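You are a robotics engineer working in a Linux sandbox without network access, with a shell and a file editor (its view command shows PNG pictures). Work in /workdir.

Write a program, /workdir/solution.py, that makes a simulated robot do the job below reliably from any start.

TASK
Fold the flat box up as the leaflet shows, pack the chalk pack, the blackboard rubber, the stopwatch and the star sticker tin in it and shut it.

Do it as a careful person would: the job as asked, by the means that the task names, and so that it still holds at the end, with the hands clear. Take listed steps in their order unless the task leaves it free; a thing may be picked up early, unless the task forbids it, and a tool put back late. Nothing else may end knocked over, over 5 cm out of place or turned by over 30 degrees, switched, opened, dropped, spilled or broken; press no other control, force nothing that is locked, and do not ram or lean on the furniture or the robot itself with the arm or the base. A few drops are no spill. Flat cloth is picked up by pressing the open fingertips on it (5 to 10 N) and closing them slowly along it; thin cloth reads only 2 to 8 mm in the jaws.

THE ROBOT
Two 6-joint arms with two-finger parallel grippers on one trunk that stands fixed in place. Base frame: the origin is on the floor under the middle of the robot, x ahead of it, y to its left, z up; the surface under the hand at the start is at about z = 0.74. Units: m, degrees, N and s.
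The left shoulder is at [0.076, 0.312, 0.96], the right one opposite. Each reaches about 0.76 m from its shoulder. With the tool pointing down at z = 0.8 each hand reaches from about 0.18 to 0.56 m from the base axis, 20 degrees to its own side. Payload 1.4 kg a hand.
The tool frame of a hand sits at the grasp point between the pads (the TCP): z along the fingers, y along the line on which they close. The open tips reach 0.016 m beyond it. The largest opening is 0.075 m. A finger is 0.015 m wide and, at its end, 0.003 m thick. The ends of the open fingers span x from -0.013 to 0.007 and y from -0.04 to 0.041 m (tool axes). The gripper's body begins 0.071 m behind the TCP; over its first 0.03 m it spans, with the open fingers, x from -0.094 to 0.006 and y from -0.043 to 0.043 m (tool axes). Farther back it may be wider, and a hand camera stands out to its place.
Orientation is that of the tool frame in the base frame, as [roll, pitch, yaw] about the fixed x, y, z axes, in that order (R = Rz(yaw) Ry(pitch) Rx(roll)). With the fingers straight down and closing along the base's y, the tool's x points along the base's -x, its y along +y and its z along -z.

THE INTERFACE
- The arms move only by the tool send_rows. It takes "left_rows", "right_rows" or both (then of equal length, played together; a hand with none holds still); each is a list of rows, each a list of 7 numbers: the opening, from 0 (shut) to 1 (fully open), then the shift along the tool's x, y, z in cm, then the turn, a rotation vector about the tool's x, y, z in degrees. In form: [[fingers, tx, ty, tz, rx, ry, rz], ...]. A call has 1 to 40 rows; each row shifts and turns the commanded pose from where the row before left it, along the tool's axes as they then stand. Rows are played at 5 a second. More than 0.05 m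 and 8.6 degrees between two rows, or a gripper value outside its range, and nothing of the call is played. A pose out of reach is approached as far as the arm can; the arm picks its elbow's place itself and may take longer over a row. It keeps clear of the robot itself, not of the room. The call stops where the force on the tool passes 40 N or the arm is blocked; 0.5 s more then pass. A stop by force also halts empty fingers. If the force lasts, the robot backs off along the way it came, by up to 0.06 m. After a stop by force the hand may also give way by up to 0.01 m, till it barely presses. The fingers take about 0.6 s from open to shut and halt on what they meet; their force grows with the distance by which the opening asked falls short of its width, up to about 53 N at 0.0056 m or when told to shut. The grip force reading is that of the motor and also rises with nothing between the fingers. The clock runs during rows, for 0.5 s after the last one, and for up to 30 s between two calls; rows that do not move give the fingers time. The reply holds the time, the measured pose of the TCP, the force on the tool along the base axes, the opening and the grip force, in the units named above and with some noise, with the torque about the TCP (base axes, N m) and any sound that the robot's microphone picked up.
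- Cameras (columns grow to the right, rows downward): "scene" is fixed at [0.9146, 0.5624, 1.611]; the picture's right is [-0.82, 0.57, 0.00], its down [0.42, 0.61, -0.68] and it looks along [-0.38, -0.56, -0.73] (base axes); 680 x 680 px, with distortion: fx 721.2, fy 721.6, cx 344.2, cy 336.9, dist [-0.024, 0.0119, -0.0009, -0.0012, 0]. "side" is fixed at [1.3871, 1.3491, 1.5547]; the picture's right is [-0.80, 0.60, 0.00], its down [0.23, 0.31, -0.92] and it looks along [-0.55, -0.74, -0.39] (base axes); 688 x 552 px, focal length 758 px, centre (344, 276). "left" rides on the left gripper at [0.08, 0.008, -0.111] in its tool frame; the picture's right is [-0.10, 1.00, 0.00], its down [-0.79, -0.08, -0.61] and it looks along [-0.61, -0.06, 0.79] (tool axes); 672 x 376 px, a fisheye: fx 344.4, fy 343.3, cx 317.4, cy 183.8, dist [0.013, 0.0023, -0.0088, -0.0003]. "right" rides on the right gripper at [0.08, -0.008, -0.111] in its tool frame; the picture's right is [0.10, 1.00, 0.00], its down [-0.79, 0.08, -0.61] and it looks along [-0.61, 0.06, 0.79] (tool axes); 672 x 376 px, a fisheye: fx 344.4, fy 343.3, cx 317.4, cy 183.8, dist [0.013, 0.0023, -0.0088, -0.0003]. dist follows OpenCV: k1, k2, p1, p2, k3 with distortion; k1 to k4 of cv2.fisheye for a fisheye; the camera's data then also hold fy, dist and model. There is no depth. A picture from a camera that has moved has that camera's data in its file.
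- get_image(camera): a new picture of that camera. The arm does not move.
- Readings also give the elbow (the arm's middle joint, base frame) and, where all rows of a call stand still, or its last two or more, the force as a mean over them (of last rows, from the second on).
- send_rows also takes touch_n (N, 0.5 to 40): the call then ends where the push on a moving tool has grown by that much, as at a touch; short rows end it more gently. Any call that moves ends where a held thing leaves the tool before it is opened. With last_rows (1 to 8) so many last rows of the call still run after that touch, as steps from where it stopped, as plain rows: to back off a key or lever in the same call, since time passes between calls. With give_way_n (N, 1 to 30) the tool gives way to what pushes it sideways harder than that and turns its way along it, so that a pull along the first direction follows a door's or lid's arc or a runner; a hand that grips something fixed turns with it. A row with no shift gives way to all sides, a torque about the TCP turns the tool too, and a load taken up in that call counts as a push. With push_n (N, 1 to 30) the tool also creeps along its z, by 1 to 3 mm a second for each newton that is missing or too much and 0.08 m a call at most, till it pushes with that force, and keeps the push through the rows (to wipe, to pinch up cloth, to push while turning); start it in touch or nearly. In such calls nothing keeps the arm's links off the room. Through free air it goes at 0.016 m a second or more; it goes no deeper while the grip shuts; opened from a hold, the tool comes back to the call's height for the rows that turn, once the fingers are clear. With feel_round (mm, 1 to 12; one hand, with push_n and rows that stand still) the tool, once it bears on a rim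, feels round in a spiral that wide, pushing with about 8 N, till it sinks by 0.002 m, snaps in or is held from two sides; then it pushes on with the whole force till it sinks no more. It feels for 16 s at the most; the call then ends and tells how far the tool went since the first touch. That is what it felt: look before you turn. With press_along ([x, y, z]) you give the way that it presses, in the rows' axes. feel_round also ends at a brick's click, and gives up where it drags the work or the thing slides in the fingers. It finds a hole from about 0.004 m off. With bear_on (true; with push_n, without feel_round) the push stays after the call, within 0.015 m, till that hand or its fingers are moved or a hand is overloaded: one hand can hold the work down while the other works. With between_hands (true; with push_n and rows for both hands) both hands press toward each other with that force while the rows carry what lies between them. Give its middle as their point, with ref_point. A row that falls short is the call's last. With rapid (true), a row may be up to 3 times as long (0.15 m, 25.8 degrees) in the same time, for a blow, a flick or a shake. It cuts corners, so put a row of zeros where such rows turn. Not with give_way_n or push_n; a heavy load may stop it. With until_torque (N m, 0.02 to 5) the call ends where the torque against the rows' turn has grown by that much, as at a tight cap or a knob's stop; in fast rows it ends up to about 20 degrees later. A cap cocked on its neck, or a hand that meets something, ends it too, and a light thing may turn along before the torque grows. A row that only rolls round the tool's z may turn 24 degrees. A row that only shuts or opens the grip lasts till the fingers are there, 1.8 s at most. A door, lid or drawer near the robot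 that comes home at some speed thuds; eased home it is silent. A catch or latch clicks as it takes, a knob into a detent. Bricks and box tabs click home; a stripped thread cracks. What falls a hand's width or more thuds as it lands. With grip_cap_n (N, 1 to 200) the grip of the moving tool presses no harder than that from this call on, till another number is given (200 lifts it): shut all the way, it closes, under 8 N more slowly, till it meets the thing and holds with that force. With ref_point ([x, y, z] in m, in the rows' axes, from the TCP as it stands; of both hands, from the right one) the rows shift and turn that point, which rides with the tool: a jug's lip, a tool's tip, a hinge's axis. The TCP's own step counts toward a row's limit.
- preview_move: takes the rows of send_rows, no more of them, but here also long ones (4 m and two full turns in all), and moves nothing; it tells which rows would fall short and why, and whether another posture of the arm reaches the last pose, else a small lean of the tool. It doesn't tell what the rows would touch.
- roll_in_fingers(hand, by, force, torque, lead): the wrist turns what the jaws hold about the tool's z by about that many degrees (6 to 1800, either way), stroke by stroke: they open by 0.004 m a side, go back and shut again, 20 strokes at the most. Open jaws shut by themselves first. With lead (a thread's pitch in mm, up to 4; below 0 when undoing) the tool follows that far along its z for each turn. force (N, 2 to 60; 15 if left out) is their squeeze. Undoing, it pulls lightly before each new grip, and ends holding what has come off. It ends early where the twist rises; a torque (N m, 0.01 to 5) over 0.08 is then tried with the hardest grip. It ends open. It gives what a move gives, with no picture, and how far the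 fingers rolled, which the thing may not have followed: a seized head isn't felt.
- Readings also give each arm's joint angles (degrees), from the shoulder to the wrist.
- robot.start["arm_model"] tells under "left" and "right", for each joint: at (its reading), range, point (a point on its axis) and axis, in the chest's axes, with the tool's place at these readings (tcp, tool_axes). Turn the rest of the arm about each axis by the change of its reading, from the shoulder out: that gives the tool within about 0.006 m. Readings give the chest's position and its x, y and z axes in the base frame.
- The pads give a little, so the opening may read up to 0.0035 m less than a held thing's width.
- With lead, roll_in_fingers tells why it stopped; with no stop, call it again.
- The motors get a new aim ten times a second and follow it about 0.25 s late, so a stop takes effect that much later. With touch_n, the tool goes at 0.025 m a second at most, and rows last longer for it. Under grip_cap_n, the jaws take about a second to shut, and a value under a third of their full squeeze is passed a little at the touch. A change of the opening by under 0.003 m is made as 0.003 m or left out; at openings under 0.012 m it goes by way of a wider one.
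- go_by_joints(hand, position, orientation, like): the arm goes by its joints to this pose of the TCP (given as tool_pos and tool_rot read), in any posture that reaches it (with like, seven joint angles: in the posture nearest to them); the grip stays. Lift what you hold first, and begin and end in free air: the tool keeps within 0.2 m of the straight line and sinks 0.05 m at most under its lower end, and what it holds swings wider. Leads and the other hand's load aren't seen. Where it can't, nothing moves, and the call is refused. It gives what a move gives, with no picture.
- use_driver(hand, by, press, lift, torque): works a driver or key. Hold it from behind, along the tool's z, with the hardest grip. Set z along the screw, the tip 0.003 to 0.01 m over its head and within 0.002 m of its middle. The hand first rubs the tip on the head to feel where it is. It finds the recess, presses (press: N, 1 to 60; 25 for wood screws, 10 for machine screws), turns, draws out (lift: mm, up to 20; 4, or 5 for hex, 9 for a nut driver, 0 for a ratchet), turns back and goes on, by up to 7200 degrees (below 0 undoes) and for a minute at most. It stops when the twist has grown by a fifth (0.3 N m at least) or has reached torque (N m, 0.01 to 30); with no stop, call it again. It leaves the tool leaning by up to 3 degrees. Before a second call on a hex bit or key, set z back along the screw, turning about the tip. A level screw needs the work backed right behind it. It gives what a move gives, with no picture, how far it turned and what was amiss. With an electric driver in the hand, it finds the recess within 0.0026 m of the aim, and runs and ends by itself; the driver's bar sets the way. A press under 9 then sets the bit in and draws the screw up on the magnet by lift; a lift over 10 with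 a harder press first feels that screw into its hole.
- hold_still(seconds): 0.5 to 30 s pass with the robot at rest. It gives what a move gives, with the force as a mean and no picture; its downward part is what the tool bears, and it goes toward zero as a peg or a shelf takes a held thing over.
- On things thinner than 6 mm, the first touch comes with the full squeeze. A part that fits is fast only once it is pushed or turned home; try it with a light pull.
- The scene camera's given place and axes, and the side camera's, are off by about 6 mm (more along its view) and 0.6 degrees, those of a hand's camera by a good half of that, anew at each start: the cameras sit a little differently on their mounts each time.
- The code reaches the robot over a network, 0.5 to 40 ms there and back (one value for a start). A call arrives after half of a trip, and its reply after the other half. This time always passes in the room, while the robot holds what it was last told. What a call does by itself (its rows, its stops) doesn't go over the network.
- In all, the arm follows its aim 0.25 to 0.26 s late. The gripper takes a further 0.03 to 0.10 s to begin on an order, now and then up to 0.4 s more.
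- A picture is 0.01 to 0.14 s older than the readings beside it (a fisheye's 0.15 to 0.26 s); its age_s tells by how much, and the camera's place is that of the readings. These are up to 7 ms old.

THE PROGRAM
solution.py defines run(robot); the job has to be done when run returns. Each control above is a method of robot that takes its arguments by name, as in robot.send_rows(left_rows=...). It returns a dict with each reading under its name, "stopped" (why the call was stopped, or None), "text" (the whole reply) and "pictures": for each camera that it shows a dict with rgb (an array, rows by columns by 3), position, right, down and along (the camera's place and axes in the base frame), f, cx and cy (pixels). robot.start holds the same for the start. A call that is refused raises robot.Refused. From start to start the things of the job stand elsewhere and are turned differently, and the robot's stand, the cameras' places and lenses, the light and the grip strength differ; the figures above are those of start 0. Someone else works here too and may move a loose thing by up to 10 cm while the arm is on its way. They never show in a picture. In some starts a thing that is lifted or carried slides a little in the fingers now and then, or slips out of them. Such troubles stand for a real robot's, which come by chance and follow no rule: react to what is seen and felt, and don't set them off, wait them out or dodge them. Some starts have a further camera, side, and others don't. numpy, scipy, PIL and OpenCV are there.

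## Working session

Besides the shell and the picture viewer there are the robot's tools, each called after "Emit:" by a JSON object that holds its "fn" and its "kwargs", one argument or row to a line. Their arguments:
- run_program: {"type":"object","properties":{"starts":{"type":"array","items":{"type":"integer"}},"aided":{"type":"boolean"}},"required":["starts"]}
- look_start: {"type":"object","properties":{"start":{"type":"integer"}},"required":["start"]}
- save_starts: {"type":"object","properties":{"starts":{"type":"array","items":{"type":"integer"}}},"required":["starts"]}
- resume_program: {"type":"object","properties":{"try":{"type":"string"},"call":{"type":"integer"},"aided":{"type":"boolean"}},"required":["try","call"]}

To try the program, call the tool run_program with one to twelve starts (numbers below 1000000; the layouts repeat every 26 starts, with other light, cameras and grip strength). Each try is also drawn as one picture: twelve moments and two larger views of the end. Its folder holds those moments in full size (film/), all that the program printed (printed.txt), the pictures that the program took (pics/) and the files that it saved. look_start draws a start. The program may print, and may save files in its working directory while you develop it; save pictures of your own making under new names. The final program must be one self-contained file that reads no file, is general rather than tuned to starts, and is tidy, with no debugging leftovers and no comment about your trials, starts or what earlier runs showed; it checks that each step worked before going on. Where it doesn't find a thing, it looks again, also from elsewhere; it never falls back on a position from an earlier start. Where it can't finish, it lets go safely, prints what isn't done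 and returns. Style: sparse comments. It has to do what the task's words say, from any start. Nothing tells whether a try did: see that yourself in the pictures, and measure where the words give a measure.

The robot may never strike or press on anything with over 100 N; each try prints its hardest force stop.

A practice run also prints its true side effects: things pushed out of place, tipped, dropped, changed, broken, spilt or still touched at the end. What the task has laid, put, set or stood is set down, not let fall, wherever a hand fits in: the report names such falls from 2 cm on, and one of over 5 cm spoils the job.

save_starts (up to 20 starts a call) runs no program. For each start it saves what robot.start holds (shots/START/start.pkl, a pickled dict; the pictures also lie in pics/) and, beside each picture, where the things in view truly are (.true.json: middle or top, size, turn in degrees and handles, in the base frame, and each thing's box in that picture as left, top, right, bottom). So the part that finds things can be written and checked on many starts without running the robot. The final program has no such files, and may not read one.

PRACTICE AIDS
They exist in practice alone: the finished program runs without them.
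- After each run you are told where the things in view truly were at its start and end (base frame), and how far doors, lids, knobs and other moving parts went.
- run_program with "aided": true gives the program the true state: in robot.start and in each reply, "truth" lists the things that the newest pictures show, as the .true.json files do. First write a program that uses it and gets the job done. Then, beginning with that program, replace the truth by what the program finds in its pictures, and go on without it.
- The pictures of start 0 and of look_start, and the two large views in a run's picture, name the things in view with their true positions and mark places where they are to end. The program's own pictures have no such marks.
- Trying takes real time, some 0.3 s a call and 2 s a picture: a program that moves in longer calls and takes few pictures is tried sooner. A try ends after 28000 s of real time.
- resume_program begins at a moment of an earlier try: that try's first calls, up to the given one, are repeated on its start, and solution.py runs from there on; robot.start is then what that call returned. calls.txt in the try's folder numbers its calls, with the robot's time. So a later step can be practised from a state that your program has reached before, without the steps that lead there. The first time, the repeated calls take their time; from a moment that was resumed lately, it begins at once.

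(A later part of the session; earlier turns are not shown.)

```bash
cd /workdir && cat fold.py
```

```text
# ---------------------------------------------------------------- handling the box

FRONT = ('front', 'top', 'inner', 'left front ear', 'right front ear')
SIDES_PLACE, EARS_PLACE, FRONT_PLACE = (0.39, -0.15, -129), (0.385, -0.12, -151), (0.39, -0.135, -143)
LOCKED = dict.fromkeys(FRONT + ('left side', 'right side'), (90, 0))
SPRUNG = {**LOCKED, 'front': (60, 15), 'inner': (40, 15), 'left front ear': (83, 8), 'right front ear': (83, 8)}
UNLOCKED = {**SPRUNG, 'front': (30, 15), 'inner': (0, 0)}
SET = 0.59  # share of its sharpest fold that a crease keeps after half a minute


def hand_of(name):
    return -1 if 'left' in name else 1


def swing(box):
    return box.angles['back'] + box.angles['lid']


def rising(degrees, out=X):
    """The way along a flap that has risen so far, and the normal of its inner face."""
    c, s = heading(degrees)[:2]
    return out * c + Z * s, Z * c - out * s


def tray_gap(tray, points):
    """How far the points keep from the tray and from what may stand on it."""
    return tray.distance(points).min(-1) - 0.02 * (tray.distance(points * [1, 1, 0] + TABLE * Z).min(-1) == 0)


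def bear(arm, spot):
    """Touch lightly first, so that the force acts from where the fingertip really is."""
    light = slack(spot).but(force=-5 * Z)
    arm.move(slack(spot).but(0.012 * Z), slack(spot), light, step=0.012)
    here = arm.tip(spot.at)
    arm.move(light.but(p=here), spot.but(p=here))
    arm.busy = True


def lift_off(arm, height=0.07):
    aim, arm.busy = slack(arm.aim), False
    return [aim, aim.but(0.012 * Z), aim.but(height * Z)]


def take(arm, grip, press=0):
    arm.move(grip, step=0.012, grip_cap_n=200)
    arm.move(*widths(grip, *np.linspace(0.7 * grip.width / MM, 0, 4), 0), grip.but(width=0, force=-press * Z))
    arm.busy = True
    if arm.width < 0.0012:
        raise Again('the fingers are empty')


def let_go(arm, width=30, distance=0.055):
    aim, arm.busy = slack(arm.aim), False
    arm.move(aim, *widths(aim, 0.4 * width, 0.8 * width, width, width), backed(aim, distance, width=width * MM))


class Handler(Station):
    def whims(self, count):
        """Some noise for a choice, so that a step that has failed is tried in another way."""
        return self.chance.normal(0, 0.002 * min(self.goes['setback'], 3), count)

    def holder(self, arm, worker, spots, boxes, force):
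        """The best way for a shut hand to press one of the spots while the other arm is at work, and its room."""
        leans = [(0, 0), *product((15, 30, 42), range(0, 360, 45))]
        turns = np.array([attitude(camera, *lean) for camera in range(0, 360, 30) for lean in leans])
        aims = [Aim(p, R, 0, -force * Z) for p in self.box.point([(*spot, 3) for spot in spots])
                for R in turns[inverse(arm.side, p - turns @ TIP, turns)[1] > 0] if self.table.support(p) > 0.008]
        if not aims:
            return None, -1
        room = margins(arm, [[aim] for aim in aims], self.around, worker)
        order = np.argsort([0.0003 * lean_of(aim) for aim in aims] - np.minimum(room, 0.025))[:400]
        aims = [aims[i] for i in order]
        room = margins(arm, [[aim, slack(aim).but(HOVER)] for aim in aims], boxes + self.around, worker)
        best = np.argmax(np.minimum(room, 0.025) - [0.0003 * lean_of(aim) for aim in aims])
        return aims[best], room[best]

    def teamwork(self, options, find_holder, most=3):
        """From options (arm, path, cost, details), the one that leaves most room with a holding hand beside it."""
        room = np.zeros(len(options))
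        for arm in self.arms:
            own = [i for i, option in enumerate(options) if option[0] is arm]
            if own:
                room[own] = np.minimum(margins(arm, [options[i][1] for i in own], self.around), 0.02)
        best, costs = (-np.inf, None), [option[2] for option in options] + self.whims(len(options))
        for i in np.argsort(costs - room)[:most]:
            (arm, path, _, details), cost = options[i], costs[i]
            if room[i] - cost > best[0]:
                hold, hold_room = find_holder(self.other(arm), Sweep(arm, path), path[-1].p)
                self.note(arm.name, room[i], hold_room, cost)
                best = max(best, (min(room[i], hold_room) - cost, (min(room[i], hold_room), arm, details, hold)), key=lambda b: b[0])
        return best[1]

    def front_grips(self):
        return [self.box.aim((x, -83, 24), attitude(camera, lean, 0), 36)
                for x, camera, lean in product(range(-75, 76, 25), (0, 180), (-45, -35, -20, 0, 20, 35, 45))]

    def front_holder(self, arm, worker, boxes=()):
        grips = self.front_grips()
        room = margins(arm, [[grip, backed(grip, 0.05)] for grip in grips], self.around, worker)
        sweep = Sweep(arm, grips)
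        own = np.min([sweep.gap_from(self.box, PALM)] + [sweep.gap_from(box, skip=FRONT) for box in [self.box, *boxes]], 0)
        room = np.minimum(room, np.where(own < 0.006, own - 0.02, own + 0.01))
        best = np.argmax(np.minimum(room, 0.025) - [1e-4 * lean_of(grip) for grip in grips])
        return grips[best], room[best]

    def clearance(self, box, origins):
        """Room for the box at each origin: off the tray and the leaflet, clear of the robot, and on the table."""
        moves = origins[:, None] - box.origin
        rim = edge_points(box)[::2] + moves
        spots = product((-75, 75), (-55, 55)) if box.angles['inner'] > 80 else product((-90, 110), (-95, 80))
        room = [tray_gap(self.tray, rim) - 0.012, self.table.distance(rim).min(1) - 0.015, rim[..., 0].min(1) - 0.165,
                self.table.support(box.point([(*spot, 0) for spot in spots]) + moves).min(1)]
        if self.kept_free:
            room.append(self.kept_free.distance(edge_points(box, ['base']) + moves).min(1))
        return np.min(room, 0)

    def drawback(self, box, origins, place):
        """What speaks against the box at each origin, reckoned like a lack of room."""
        lack = np.maximum(0.008 - self.clearance(box, origins), 0)
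        astray = np.linalg.norm(origins[:, :2] - place[:2], axis=1)
        return 0.002 * ((astray / 0.03) ** 2 + (wrap(box.yaw - place[2]) / 9) ** 2 + (lack / 0.003) ** 2)

    def room_at(self, box, step):
        here, self.box = self.box, box
        room = next(step())
        self.box = here
        return min(room, 0.01) + 2 * min(room, 0)

    def better_place(self, step, place, snags):
        """Where, near the place that suits the step, the box should go first, if anywhere."""
        origins = table_grid(np.array(place[:2]) - [0.1, 0.16], (21, 27), 0.01).reshape(-1, 3)
        boxes = [self.box.at(origins[0], place[2] + change) for change in range(-30, 31, 3)]
        costs = np.array([self.drawback(box, origins, place) for box in boxes]) + 0.004
        luck = np.argsort(costs.ravel() - 0.005 * self.chance.gumbel(size=costs.size))
        best = self.room_at(self.box, step) - self.drawback(self.box, self.box.origin[None], place)[0] - 0.003 * snags, None
        for k, i in zip(*np.unravel_index([costs.argmin(), *luck[:30]], costs.shape)):
            box = self.box.at(origins[i], boxes[k].yaw)
            step_size = np.hypot(np.linalg.norm(box.origin - self.box.origin) / 0.014, wrap(box.yaw - self.box.yaw) / 5)
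            if 0.01 - costs[k, i] > best[0] + 0.002 and step_size > 1:
                best = max(best, (self.room_at(box, step) - costs[k, i], box), key=lambda b: b[0])
        return best[1]

    def drag(self, goal):
        """Slide the flat blank a stretch toward the goal under both hands' fingertips."""
        box = self.box
        share = min(1, 0.1 / np.linalg.norm(goal.origin - box.origin), 15 / max(abs(wrap(goal.yaw - box.yaw)), 1))
        stages = [between(box, goal, share * t / 0.8) for t in np.linspace(0, 1, 9)]
        options = {arm: [] for arm in self.arms}
        spots = [*product((-70, 0, 70), (-160, -110, -50, 10, 60, 110, 170, 230)), *product((-125, 125), (-110, 0, 110, 230))]
        for arm, spot in product(self.arms, spots):
            points = np.array([stage.point((*spot, 3)) for stage in stages])
            if self.table.support(points).min() > 0.015:
                pull = 3.5 * unit(points[-1] - points[0]) - 10 * Z
                turns = [natural(arm, points[4], lean, twist) for lean, twist in product((0, 15, 30, 42), (-70, 0, 70))]
                paths = [[Aim(p, R, 0, pull) for p in points] for R in turns]
                room = margins(arm, [path[::4] + [slack(path[0]).but(HOVER)] for path in paths], self.around)
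                score = np.minimum(room, 0.02) - [0.0003 * lean_of(path[0]) for path in paths] + self.whims(len(paths))
                options[arm] += [(score[i], paths[i], Sweep(arm, paths[i][::8])) for i in np.argsort(-score)[:2] if room[i] > 0]

        def merit(pair):
            (ours, left, sweep), (theirs, right, other) = pair
            middle = (left[0].p + right[0].p) / 2 - box.point((0, 70, 0))
            spread = min(np.linalg.norm(left[0].p - right[0].p), 0.35) - np.linalg.norm(middle)
            return min(ours, theirs, sweep.gap_to(other).min() - 0.01) + 0.04 * spread

        pair = max(product(*options.values()), key=merit, default=None)
        if not pair:
            raise Again('no room for the arms')
        paths = {arm: path for arm, (_, path, _) in zip(self.arms, pair)}
        self.approach({arm: slack(path[0]).but(HOVER) for arm, path in paths.items()})
        for arm, path in paths.items():
            bear(arm, path[0].but(force=-10 * Z))
        self.box = between(box, goal, share)
        self.bot.move({arm: [aim.but(arm.aim.p - path[0].p) for aim in path] for arm, path in paths.items()}, step=0.008)
        self.bot.move({arm: lift_off(arm) for arm in self.arms})

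    def wall_grips(self):
        if self.box.angles['inner'] > 80:
            return self.front_grips()
        grips = []
        for name in ('left side', 'right side'):
            s = hand_of(name)
            for y, flip, lean in product((-25, 0, 25), (-1, 1), (-30, -15, 0, 15, 30)):
                R = turn(Z, lean) @ np.column_stack([s * flip * Y, -flip * Z, -s * X])
                if self.box.angles[name] > 25:
                    grips.append(self.box.aim((s * 128, y, MID), R, 40, name=name))
        return grips

    def haul(self, arm, goal):
        """Take the box, held by a wall, as far toward the goal as the arm has room."""
        grip = slack(arm.aim)
        stages = [between(self.box, goal, t) for t in np.linspace(0, 1, 9)]
        path = [carried(grip, self.box, stage).but(0.004 * Z) for stage in stages]
        room = margins(arm, [[aim] for aim in path], self.around, Sweep(self.other(arm), [self.other(arm).aim]))
        end = max(np.cumprod(room > min(room[0], 0.003) - 0.003).sum() - 1, 0)
        self.box = stages[end]
        arm.move(*path[:end + 1], path[end].but(-0.004 * Z), path[end].but(-0.004 * Z, force=-6 * Z))

    def carry(self, goal):
        stages = [between(self.box, goal, t) for t in np.linspace(0, 1, 5)]
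        grips, best = self.wall_grips(), (-np.inf, None, None)
        skip = FRONT if self.box.angles['inner'] > 80 else family('left side') + family('right side')
        for arm in self.arms:
            room = margins(arm, [[aim] for grip in grips for aim in [backed(grip, 0.05)] + [carried(grip, self.box, stage) for stage in stages]],
                           self.around).reshape(len(grips), -1)
            sweep = Sweep(arm, grips)
            room[:, 0] = np.min([room[:, 0], sweep.gap_from(self.box, skip=skip) - 0.004, sweep.gap_from(self.box, PALM) - 0.004], 0)
            score = np.clip(np.minimum.accumulate(room, 1), -0.005, 0.012).sum(1) - [2e-4 * lean_of(grip) for grip in grips]
            best = max(best, (score.max(), arm, grips[score.argmax()]), key=lambda b: b[0])
        _, arm, grip = best
        self.approach({arm: backed(grip, 0.05), self.other(arm): parking(self.other(arm))[0]})
        take(arm, grip)
        self.haul(arm, goal)
        let_go(arm)

    def free_hands(self):
        """Let go of whatever the hands hold or press, and draw them back."""
        for arm in self.arms:
            arm.relax()
            if arm.aim.p[2] < 0.9 or arm.busy:
                arm.aim = arm.aim.but(p=arm.tip(arm.aim.at))
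                with suppress(Again):
                    let_go(arm, max(arm.width / MM + 12, arm.aim.width / MM), 0.045)
                    arm.move(arm.aim.but(Z * np.clip(0.86 - arm.aim.p[2], 0.02, 0.07)))

    def achieve(self, what, step, done, place, tries=4):
        """Repeat a step till the pictures show it done. A step first yields the room that its plan leaves, then acts."""
        moves = snags = self.goes['setback'] = 0
        while not done(self.box.angles):
            if tries == 0:
                raise GiveUp(what)
            try:
                goal = moves < 7 and swing(self.box) < 120 and self.better_place(step, place, snags)
                if goal:
                    moves, snags = moves + 1, 0
                    (self.carry if self.wall_grips() else self.drag)(goal)
                else:
                    tries -= 1
                    for room in step():
                        if room < -0.008:
                            raise Again('no room for the arms')
                    self.goes['setback'] += 1
            except Again as reason:
                self.note(reason)
                self.goes['setback'] += 1
                snags += 1
                self.free_hands()
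            self.look()


# ---------------------------------------------------------------- sides, ears and front wall


class Folder(Handler):
    def lift_blank(self):
        """Pin the left side, get the blank up by its right edge, and so start both side creases."""
        box, push = self.box, 11 + 2 * (self.goes['lift'] % 3)

        def plan(camera, y):
            def outer(p, lean, force=(0, 0, 0), width=75):
                R = turn(Y, lean) @ attitude(camera)
                return box.aim(p, R, width, force, at=TIP + np.sign(R[0, 1]) * Y * width / 2 * MM)

            def rim(angle, radius=252.3, over=0):
                return np.array([-101.5, y, MID]) + np.array([radius, over]) @ rising(angle)

            def hooked(angle, width=75):
                lean, depth = np.interp(angle, [6, 58], [25, 32]), np.interp(angle, [6, 58], [24, 32])
                return outer(rim(angle, over=-1.5) - depth * rising(90 - lean)[0], lean, width=width)

            butt = [outer((159, y, z), 3.5) for z in (60, 12, 4, 0)]
            butt += [outer((x, y, 0), 3.5, (-push * share, 0, -4)) for x, share in ((158, 0), (156, 0.2), (154, 0.4), (152, 0.7), (151, 1))]
            flick = [outer(rim(a, over=-1.5), 3.5 - min(0.7 * a, 23), np.array([-push, 1.5]) @ rising(a))
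                     for a in (2, 6, 12, 19, 26, 33, 38)]
            flick += [outer(rim(38, 268), -17), outer(rim(27, 274), 0)]
            hook = [outer(p, 25) for p in ((175, y, 50), (170, y, 7), (140, y, 5))] + [hooked(a) for a in range(6, 59, 4)]
            hook += [hooked(58, width) for width in (65, 52, 39, 26, 13, 0, 0)]
            lower = []
            for tilt in np.linspace(58, 0, 13):
                flap = 58 + (58 - tilt) * 0.45
                p = rim(tilt, 203) + 17 * rising(flap)[0]
                lower.append(box.aim(p, turn(Y, 90 - flap) @ attitude(camera)))
            return butt, flick, hook, lower

        options = []
        for camera, y in product((90, -90), (-25, 0, 25, 50)):
            parts = plan(camera, y)
            path = [parts[0][0], parts[0][-1], parts[1][3], parts[1][6], *parts[2][1:16:4], parts[3][0], parts[3][-1]]
            options.append((self.right, path, 5e-5 * abs(y - 25), parts))
        tilted = [box.folded({'left side': a}).resting_on('left side') for a in (30, 60)]

        def in_line(arm, worker, push):
            return self.holder(arm, worker, [(-124, box.local(push)[1] + y) for y in (-10, 5)], tilted, 22)

        room, _, parts, pin = self.teamwork(options, in_line)
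        yield room
        butt, flick, hook, lower = parts
        started = box.angles['left side'] > 9
        self.approach({self.left: slack(pin).but(HOVER), self.right: hook[0] if started else butt[0]})
        bear(self.left, pin)
        self.expect({'left side': (27, 16), 'right side': (42, 22)})
        self.goes['lift'] += 1
        if not started:
            self.right.move(*butt, step=0.012)
            self.right.move(*flick, step=0.045, degrees=8)
        self.right.move(*hook)
        self.right.busy = True
        off = lift_off(self.left)
        self.left.move(*off[:2], off[1].but(box.R @ [-0.05, 0, 0.08]))
        self.right.move(*lower, lower[-1].but(force=-8 * Z))
        self.bot.wait(3)
        let_go(self.right, 36)

    def fold_side(self, name):
        """Push a side over almost flat and hold it there, so that it springs back to upright."""
        box, s, start = self.box, hand_of(name), self.box.angles[name]
        low, press = max(start - 22, 15), 19 + 2 * self.goes[name]

        def plan(camera, y, tilt):
            def at(angle, force=0):
                lean = np.interp(angle, [30, 75, 110], [35, 10, 0])
                along, inward = rising(angle, s * X)
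                finger = rising(max(angle, 90 - lean), s * X)
                depth, off = np.interp(angle, [90, 130], [13, 9]), np.interp(angle, [90, 120, 150], [5, 3.5, 2.5])
                p = np.array([s * 101.5, y, MID]) + 49.3 * along - np.array([depth, off]) @ finger
                return box.aim(p, turn(Y, s * lean) @ attitude(camera, tilt, -90), 0, force * inward)
            return at

        options = []
        for arm, camera, y, tilt in product(self.arms, (90, -90), (-45, 0, 45), (0, 12, 24)):
            at = plan(camera, y, tilt)
            path = [at(low).but(box.R @ X * s * 0.015 + 0.05 * Z), at(low), at(75, 3), at(110, 6), at(150, press)]
            options.append((arm, path, 1e-4 * abs(y) + 4e-4 * tilt, at))
        boxes = [box.folded({name: a}) for a in (start, 80, 120, 150)]

        def in_line(arm, worker, push):
            spots = [(-s * x, box.local(push)[1] + y) for x, y in product((25, 50, 75), (-25, 0, 25))]
            return self.holder(arm, worker, spots, boxes, 22)

        room, arm, at, hold = self.teamwork(options, in_line, 5)
        yield room
        beside = at(low).but(box.R @ X * s * 0.015)
        self.approach({arm: beside.but(0.06 * Z), self.other(arm): slack(hold).but(HOVER)})
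        bear(self.other(arm), hold)
        self.expect({name: (start, 35)})
        arm.move(beside)
        arm.move(*[at(a, np.interp(a, [start, 135], [0, 7])) for a in np.linspace(low, 135, 14)])
        self.goes[name] += 1
        ears = family(name)[1:]
        self.expect({name: (90, 20), **dict.fromkeys(ears, (-30, 20))}, {name: (35, 15), **dict.fromkeys(ears, (0, 0))})
        for force in np.linspace(10, press, 4):
            arm.move(at(150, force))
            self.bot.wait(1)
        self.bot.wait(30)
        beside = at(90).but(box.R @ X * s * 0.012)
        arm.move(*[at(a) for a in np.linspace(150, 90, 7)], beside, beside.but(0.05 * Z))
        self.other(arm).move(*lift_off(self.other(arm)))

    def fold_ear(self, name, top):
        """Take an ear by its faces from above and roll the wrist."""
        s, way, now = hand_of(name), 1 if 'back' in name else -1, self.box.angles[name]
        box = self.box.folded({PANELS[name][0]: 92})

        def plan(flip, slant):
            R = turn(Z, s * way * slant) @ np.column_stack([flip * way * Y, np.cross(-s * X, flip * way * Y), -s * X])
            p = (s * 133, way * (126 if flip > 0 else 113 - 0.4 * min(slant, 0)), MID)
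            return lambda angle, width=0: box.folded({name: angle}).aim(p, R, width, name=name)

        options = []
        grips = [(1, 0), (1, 14), (1, 24), (-1, 0), (-1, 14), (-1, -14)]
        for arm, (flip, slant), ahead, end in product(self.arms, grips, (0, 15, 30), (top, 110)):
            at, start = plan(flip, slant), now + ahead
            if start < end - 30 and (end == top or now < 45):
                path = [at(start, 68).but(0.04 * Z), at(start, 68)] + [at(a) for a in np.linspace(start, end, 5)]
                options.append((arm, path, 2e-4 * (ahead + abs(slant)) + 4e-4 * (top - end), (at, start, end)))
        spots = list(product((-65, 0, 65), (-165, -115, -45, 45, 112, 170, 240)))
        boxes = [box.folded({name: a}) for a in (0, 45, 90, 135)]
        room, arm, (at, start, end), hold = self.teamwork(options, lambda arm, worker, _: self.holder(arm, worker, spots, boxes, 11))
        yield room
        self.approach({arm: at(start, 68).but(0.04 * Z), self.other(arm): slack(hold).but(HOVER)})
        bear(self.other(arm), hold)
        self.expect({name: (now, 30)})
        take(arm, at(start, 68))
        self.expect({name: (SET * end, 60)})
        arm.move(*[at(a) for a in np.linspace(start, end, 15)])
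        self.bot.wait(25 * (end == top))
        arm.move(*[at(a) for a in np.linspace(end, SET * end, 9)])
        let_go(arm)
        self.other(arm).move(*lift_off(self.other(arm)))

    def start_front(self, tilt=52):
        """Pin the front wall and tip the box toward it by its right side, so that a finger gets under the wall later."""
        box, options = self.box, []
        for camera, lean, y in product((-90, 90), (0, 15, 25), (0, 20)):
            grip = box.aim((101.5, y, 26), attitude(camera, lean, 90), 40)
            path = [about(grip.but(width=0), box.point((0, -86.5, MID)), box.R @ X, a) for a in np.linspace(0, tilt, 11)]
            options.append((self.right, [grip.but(HOVER)] + path[::2], 2e-4 * (25 - lean), (grip, path)))
        spots = [(x, -116) for x in (-50, -20, 10)]
        boxes = [box.folded({'front': a}).resting_on('front') for a in (0, tilt)]
        room, _, (grip, path), pin = self.teamwork(options, lambda arm, worker, _: self.holder(arm, worker, spots, boxes, 20))
        yield room
        self.approach({self.right: grip.but(HOVER), self.left: slack(pin).but(HOVER)})
        bear(self.left, pin)
        take(self.right, grip)
        self.expect({'front': (22, 12)})
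        self.right.move(*path)
        self.bot.wait(3)
        self.right.move(*path[:3:-1])
        off = lift_off(self.left, 0.02)
        self.left.move(*off, off[-1].but(box.R @ [0, -0.04, 0.05]))
        self.right.move(*path[3::-1])
        let_go(self.right)

    def fold_front(self):
        """Raise the front wall, roll it over the ears between the open fingers, and pinch its tabs into their slots."""
        box, start = self.box, self.box.angles['front']

        def plan(camera, first_x, first_tilt):
            def finger(which, y, z, lean, width, force=(0, 0), x=-40, tilt=0):
                R = turn(X, lean) @ attitude(camera, tilt, 180)
                return box.aim((x, y, z), R, width, (0, *force), at=TIP + which * np.sign(R[1, 1]) * Y * width / 2 * MM)

            def raising(angle):
                lean = np.interp(angle, [50, 90], [28, 20])
                along, inward = rising(angle, -Y)
                p = [0, -86.5, MID] + 104 * along - np.array([16, 4]) @ rising(max(angle, 90 - lean), -Y)
                x, tilt = np.interp(angle, [45, 90], [first_x, -40]), np.interp(angle, [45, 90], [first_tilt, 0])
                return finger(1, *p[1:], lean, np.interp(angle, [30, 70], [0, 62]), 3 * inward[1:], x, tilt)

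            def rolling(angle):
                (c, s), (half_c, half_s) = heading(angle)[:2], heading(angle / 2)[:2]
                y, z = -86.5 + 6.8 * half_s + 36 * s - 4 * c, 50.6 + 6.8 * half_c + 36 * c + 2 * s
                lean, force = np.interp(angle, [90, 140, 180], [20, 6, 0]), np.interp(angle, [0, 30, 100, 180], [4, 7, 7, 0])
                width = (y + 89) / heading(lean)[0] + np.interp(angle, [60, 100], [25, 0]) if angle > 60 else 62
                return finger(1, y, z, lean, min(width, 62), (force * max(c, 0), -force * s))

            up = [raising(a) for a in range(15, 91, 5) if a > start - 25]
            down = [slack(up[0]).but(box.R @ [0, -0.025, z]) for z in (0.05, 0)]
            low = [finger(1, -62, 20, 0, 30)] + [finger(1, -60, z, 0, 32) for z in (12, 6)]
            return down, up, [rolling(a) for a in range(10, 151, 10)], low, lambda width, push=3: finger(-1, max(-88.5, -83.5 - width / 2), 6, 0, width, (0, -push))

        options = []
        for camera in (0, 180):
            top_room = self.wall_top(plan(camera, 0, 0)[-1](0))[1] + 0.004
            for x, tilt in product((-40, -60), (0, 15)):
                down, up, over, low, pinch = parts = plan(camera, x, tilt)
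                path = down + [up[0], up[len(up) // 2], up[-1]] + over[::4] + low[-1:]
                options.append((self.left, path, 3e-4 * tilt - 2 * min(top_room, 0.01), (parts, top_room)))
        spots = list(product((-30, 0, 30, 65), (0, 25, 50)))
        room, arm, (parts, top_room), hold = self.teamwork(options, lambda arm, worker, _: self.holder(arm, worker, spots, [box], 20))
        yield min(room, top_room)
        down, up, over, low, pinch = parts
        self.approach({arm: down[0], self.right: slack(hold).but(HOVER)})
        bear(self.right, hold)
        arm.move(*down)
        self.goes['front'] += 1
        self.expect(SPRUNG, UNLOCKED)
        arm.follow(*up, stride=3, degrees=8, persist=2)
        arm.follow(*over, degrees=8, persist=2)
        arm.relax()
        arm.move(*low, step=0.005, persist=2)
        for width in (21, 18, 18, 18):
            if box.local(arm.tip())[2] > 9:
                arm.move(*[pinch(width)] * 3, *[pinch(width + 11, 7)] * 4, persist=3)
        arm.move(*[pinch(width) for width in (21, 21, 16, 16, 12, 12)], persist=3)
        self.seat_tabs(pinch)
        arm.aim = Aim(arm.tip(), arm.aim.R)
        let_go(arm, 30, 0.08)
        self.right.move(*lift_off(self.right, 0.04 if self.right.aim.p[2] > TABLE + 0.03 else 0.08))

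    def seat_tabs(self, pinch):
        """Pinch the double wall flat; if its tabs don't click in, press on its top and loosen the pinch."""
        left, right, clicks = self.left, self.right, self.bot.clicks
        left.busy = True
        self.expect(LOCKED, SPRUNG, UNLOCKED)
        for force in (0, 18, 24, 29, 33):
            for _ in range(4):
                left.move(*[pinch(0)] * 5, persist=3)
                if left.width < 0.0105:
                    break
                left.move(*[pinch(left.width / MM + 5, 6)] * 3, persist=3)
            if left.width < 0.005:
                raise Again('the front wall is not between the fingers')
            if force == 18:
                right.move(*lift_off(right, 0.085))
                self.box = self.box.at(self.box.point((0, self.box.local(left.tip())[1] + 84.5, 0)), self.box.yaw)
                top = self.wall_top(left.aim)[0]
                self.go({right: slack(top).but(0.03 * Z)})
                bear(right, top.but(force=-8 * Z))
            if force:
                with suppress(Short):
                    right.move(right.aim.but(force=-force * Z), persist=2)
            if self.bot.clicks < clicks + 2:
                left.move(*[pinch(12.5)] * 5, persist=3)
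            if self.bot.clicks >= clicks + 2:
                break

    def wall_top(self, pinch):
        """How the right hand can best press on the front wall that the left hand pinches, and its room."""
        choices = list(product((50, 65, 80), (90, 270), (0, 15, -15, 30, -30, 45, -45), (0, 12, 24)))
        tops = [self.box.aim((x, -83, 53), attitude(camera + skew, lean, 0), 0, -28 * Z) for x, camera, skew, lean in choices]
        room = margins(self.right, [[top, slack(top).but(0.03 * Z)] for top in tops], [], Sweep(self.left, [pinch]))
        best = np.argmax(np.minimum(room, 0.01) - [1e-4 * abs(skew) + 2e-4 * lean for _, _, skew, lean in choices])
        return tops[best], room[best]

    def walls(self):
        self.achieve('lifting the blank', self.lift_blank, lambda now: now['left side'] > 18 and now['right side'] > 25,
                     SIDES_PLACE, 6)
        for name in ('right side', 'left side'):
            self.achieve(f'folding up the {name}', lambda: self.fold_side(name), lambda now: now[name] > 86.5, SIDES_PLACE)
        for end, top, enough in (('front', 140, 74), ('back', 153, 85)):
            for name in (f'right {end} ear', f'left {end} ear'):
                self.achieve(f'folding in the {name}', lambda: self.fold_ear(name, top), lambda now: now[name] > enough,
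                             EARS_PLACE, 6)
        self.achieve('starting the front wall', self.start_front, lambda now: now['front'] > 15, FRONT_PLACE)
        self.achieve('locking the front wall', self.fold_front,
                     lambda now: now['inner'] > 62 and self.bot.clicks > 1 or now['inner'] > 86 and self.goes['front'] > 2, FRONT_PLACE)
        self.box = self.box.folded(dict.fromkeys(LOCKED, 90))
```

```bash
cd /workdir && cat plan.py | sed -n '/^class Sweep/,$p'
```

```text
class Sweep:
    """An arm at many aims, as balls. The robot guards itself by the commanded pose, so that one is kept too."""

    def __init__(self, arm, aims):
        p, tcp, R, width, force = (np.array([getattr(aim, name) for aim in aims])
                                   for name in ('p', 'tcp', 'R', 'width', 'force'))
        q, margin = inverse(arm.side, tcp, R)
        commanded = arm.motor_joints(q) + push_torques(arm.side, q, p, force) / STIFFNESS
        self.balls, self.commanded = arm_balls(arm.side, q, width), arm_balls(arm.side, commanded, width)
        self.load = tcp[:, None] + arm.load @ np.swapaxes(R, 1, 2)
        x, y, z = np.moveaxis(self.commanded[:, :-3], -1, 0)
        beam = np.hypot(np.maximum(x - 0.164, 0), np.maximum(z - 0.852, 0))
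        post = np.hypot(np.maximum(np.hypot(x - 0.063, np.abs(y) - 0.298) - 0.056, 0), np.maximum(z - 1.02, 0))
        body = (np.minimum(beam, post) - RADII[:-3]).min(-1) - 0.005
        table = (self.balls[..., 2] - RADII)[:, BEHIND_FINGERS].min(-1) - TABLE
        limits = np.degrees(np.minimum(commanded - LOW, HIGH - commanded).min(-1))
        joints = np.min([margin + 8, limits, 152 - np.degrees(commanded[:, 2])], 0) * 0.002
        self.room = np.min([body, table, joints, (self.balls[..., 1] - RADII).min(-1) - arm.wall], 0)

    def gap_to(self, other):
        ours = self.commanded.astype(np.float32)
        own_squares, gap = (ours ** 2).sum(-1)[..., None], np.inf
        for theirs in other.commanded.astype(np.float32):
            squares = own_squares + (theirs ** 2).sum(-1) - 2 * ours @ theirs.T
            gap = np.minimum(gap, ((np.sqrt(np.abs(squares)) - RADII.astype(np.float32)).min(-1) - RADII).min(-1))
        return gap

    def gap_from(self, obstacle, part=HAND, **options):
        gaps = obstacle.distance(np.concatenate([self.balls[:, part], self.load], 1), **options)
        return (gaps - np.r_[RADII[part], np.zeros(self.load.shape[1])]).min(-1)


class Grown:
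    def __init__(self, thing, by):
        self.thing, self.by = thing, by

    def distance(self, points):
        return self.thing.distance(points) - self.by


def joint_line(arm, start, goal):
    q0, q1 = (inverse(arm.side, aim.tcp, aim.R)[0] for aim in (start, goal))
    n = int(np.degrees(np.abs(q1 - q0) * [1.4, 1.4, 1.4, 1, 1, 1]).max() / 7) + 1
    p, R = forward(arm.side, q0 + (q1 - q0) * np.linspace(0, 1, n + 1)[:, None])[:2]
    return [Aim(*pose, goal.width, at=np.zeros(3)) for pose in zip(p, R)]


def parking(arm):
    base = np.array([0.06, 0.3 * arm.side, 0])
    turns = -arm.side * np.array([-25, 5, 35, 60])
    return [Aim(np.maximum(base + reach * heading(a), [0, arm.wall + 0.115, 0.93]), attitude(a + 180, 20, a + 180), arm.aim.width)
            for a, reach in zip(turns, (0.31, 0.31, 0.33, 0.38))]


def shortfall(room, tight_start, tight_end):
    """How far a path comes too near to things, allowing for ends that are meant to be near them."""
    need, ramp = np.full(len(room), 0.015), 0.003 * np.arange(len(room)) - 0.004
    if tight_start:
        need = np.minimum(need, room[0] + ramp)
    if tight_end:
        need = np.minimum(need, room[-1] + ramp[::-1])
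    return max(0, (need - room).max())


def air_around(sweep, obstacles, berth=0):
    return np.min([sweep.room + 0.007 - berth / 2, sweep.balls[:, FINGERS, 2].min(-1) - TABLE - 0.02]
                  + [sweep.gap_from(thing) for thing in obstacles], 0)


def detours(arm, ends, obstacles, chance):
    """Some free poses not far from the ends of a way."""
    q = chance.choice([inverse(arm.side, aim.tcp, aim.R)[0] for aim in ends], 200) + chance.normal(0, 0.25, (200, 6))
    aims = [Aim(p, R, arm.aim.width, at=np.zeros(3)) for p, R in zip(*forward(arm.side, q)[:2])]
    return [aim for aim, room in zip(aims, air_around(Sweep(arm, aims), obstacles)) if room > 0.025][:8]


def travel(bot, goals, obstacles, berth, chance=None):
    """Take one or both hands to their goals through free air; the other one steps aside if it has to."""
    arms = bot.left, bot.right
    stops = [[arm.aim, goals.get(arm, arm.aim)] + parking(arm) for arm in arms]
    for arm, own in zip(arms, stops):
        own += [aim.but(Z * (0.93 - aim.p[2])) for aim in own[:2] if aim.p[2] < 0.9]
        if chance:
            own += detours(arm, own[:2], obstacles, chance)
        if arm.busy:
            del own[1:]
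    still = [[Sweep(arm, [aim]) for aim in own] for arm, own in zip(arms, stops)]
    lines = {}

    def cost(k, a, b, other):
        if (k, a, b) not in lines:
            line = joint_line(arms[k], stops[k][a], stops[k][b])
            sweep = Sweep(arms[k], line)
            lines[k, a, b] = line, sweep, air_around(sweep, obstacles, berth)
        line, sweep, room = lines[k, a, b]
        gap = sweep.gap_to(still[1 - k][other]) - berth
        begins = a == 0 and (other == 0 or other == 1 and arms[1 - k] not in goals)
        ends = b == 1 and (arms[1 - k].busy or other == 1 and arms[1 - k] in goals)
        return 4 + len(line) + 1e4 * max(shortfall(room, a < 2, b < 2), shortfall(gap, begins, ends))

    queue, seen = [(0, (0, 0), [])], set()
    while queue:
        total, state, legs = heapq.heappop(queue)
        if total > 220:
            return False
        if all(at == 1 or arm not in goals for arm, at in zip(arms, state)):
            break
        if state not in seen:
            seen.add(state)
            for k in (0, 1):
                for b in range(1, len(stops[k])):
                    after = (b, state[1]) if k == 0 else (state[0], b)
                    if after not in seen:
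                        heapq.heappush(queue, (total + cost(k, state[k], b, state[1 - k]), after, legs + [(k, state[k], b)]))
    for k, a, b in legs:
        line = lines[k, a, b][0]
        try:
            arms[k].move(*line[1:], step=0.045, degrees=8)
        except Short:
            reached = np.argmin([np.linalg.norm(aim.p - arms[k].aim.tcp) for aim in line])
            arms[k].move(*line[reached::-1][1:] or line[:1], step=0.045, degrees=8)
            raise
        arms[k].aim = stops[k][b].but(force=np.zeros(3))
    return True
```

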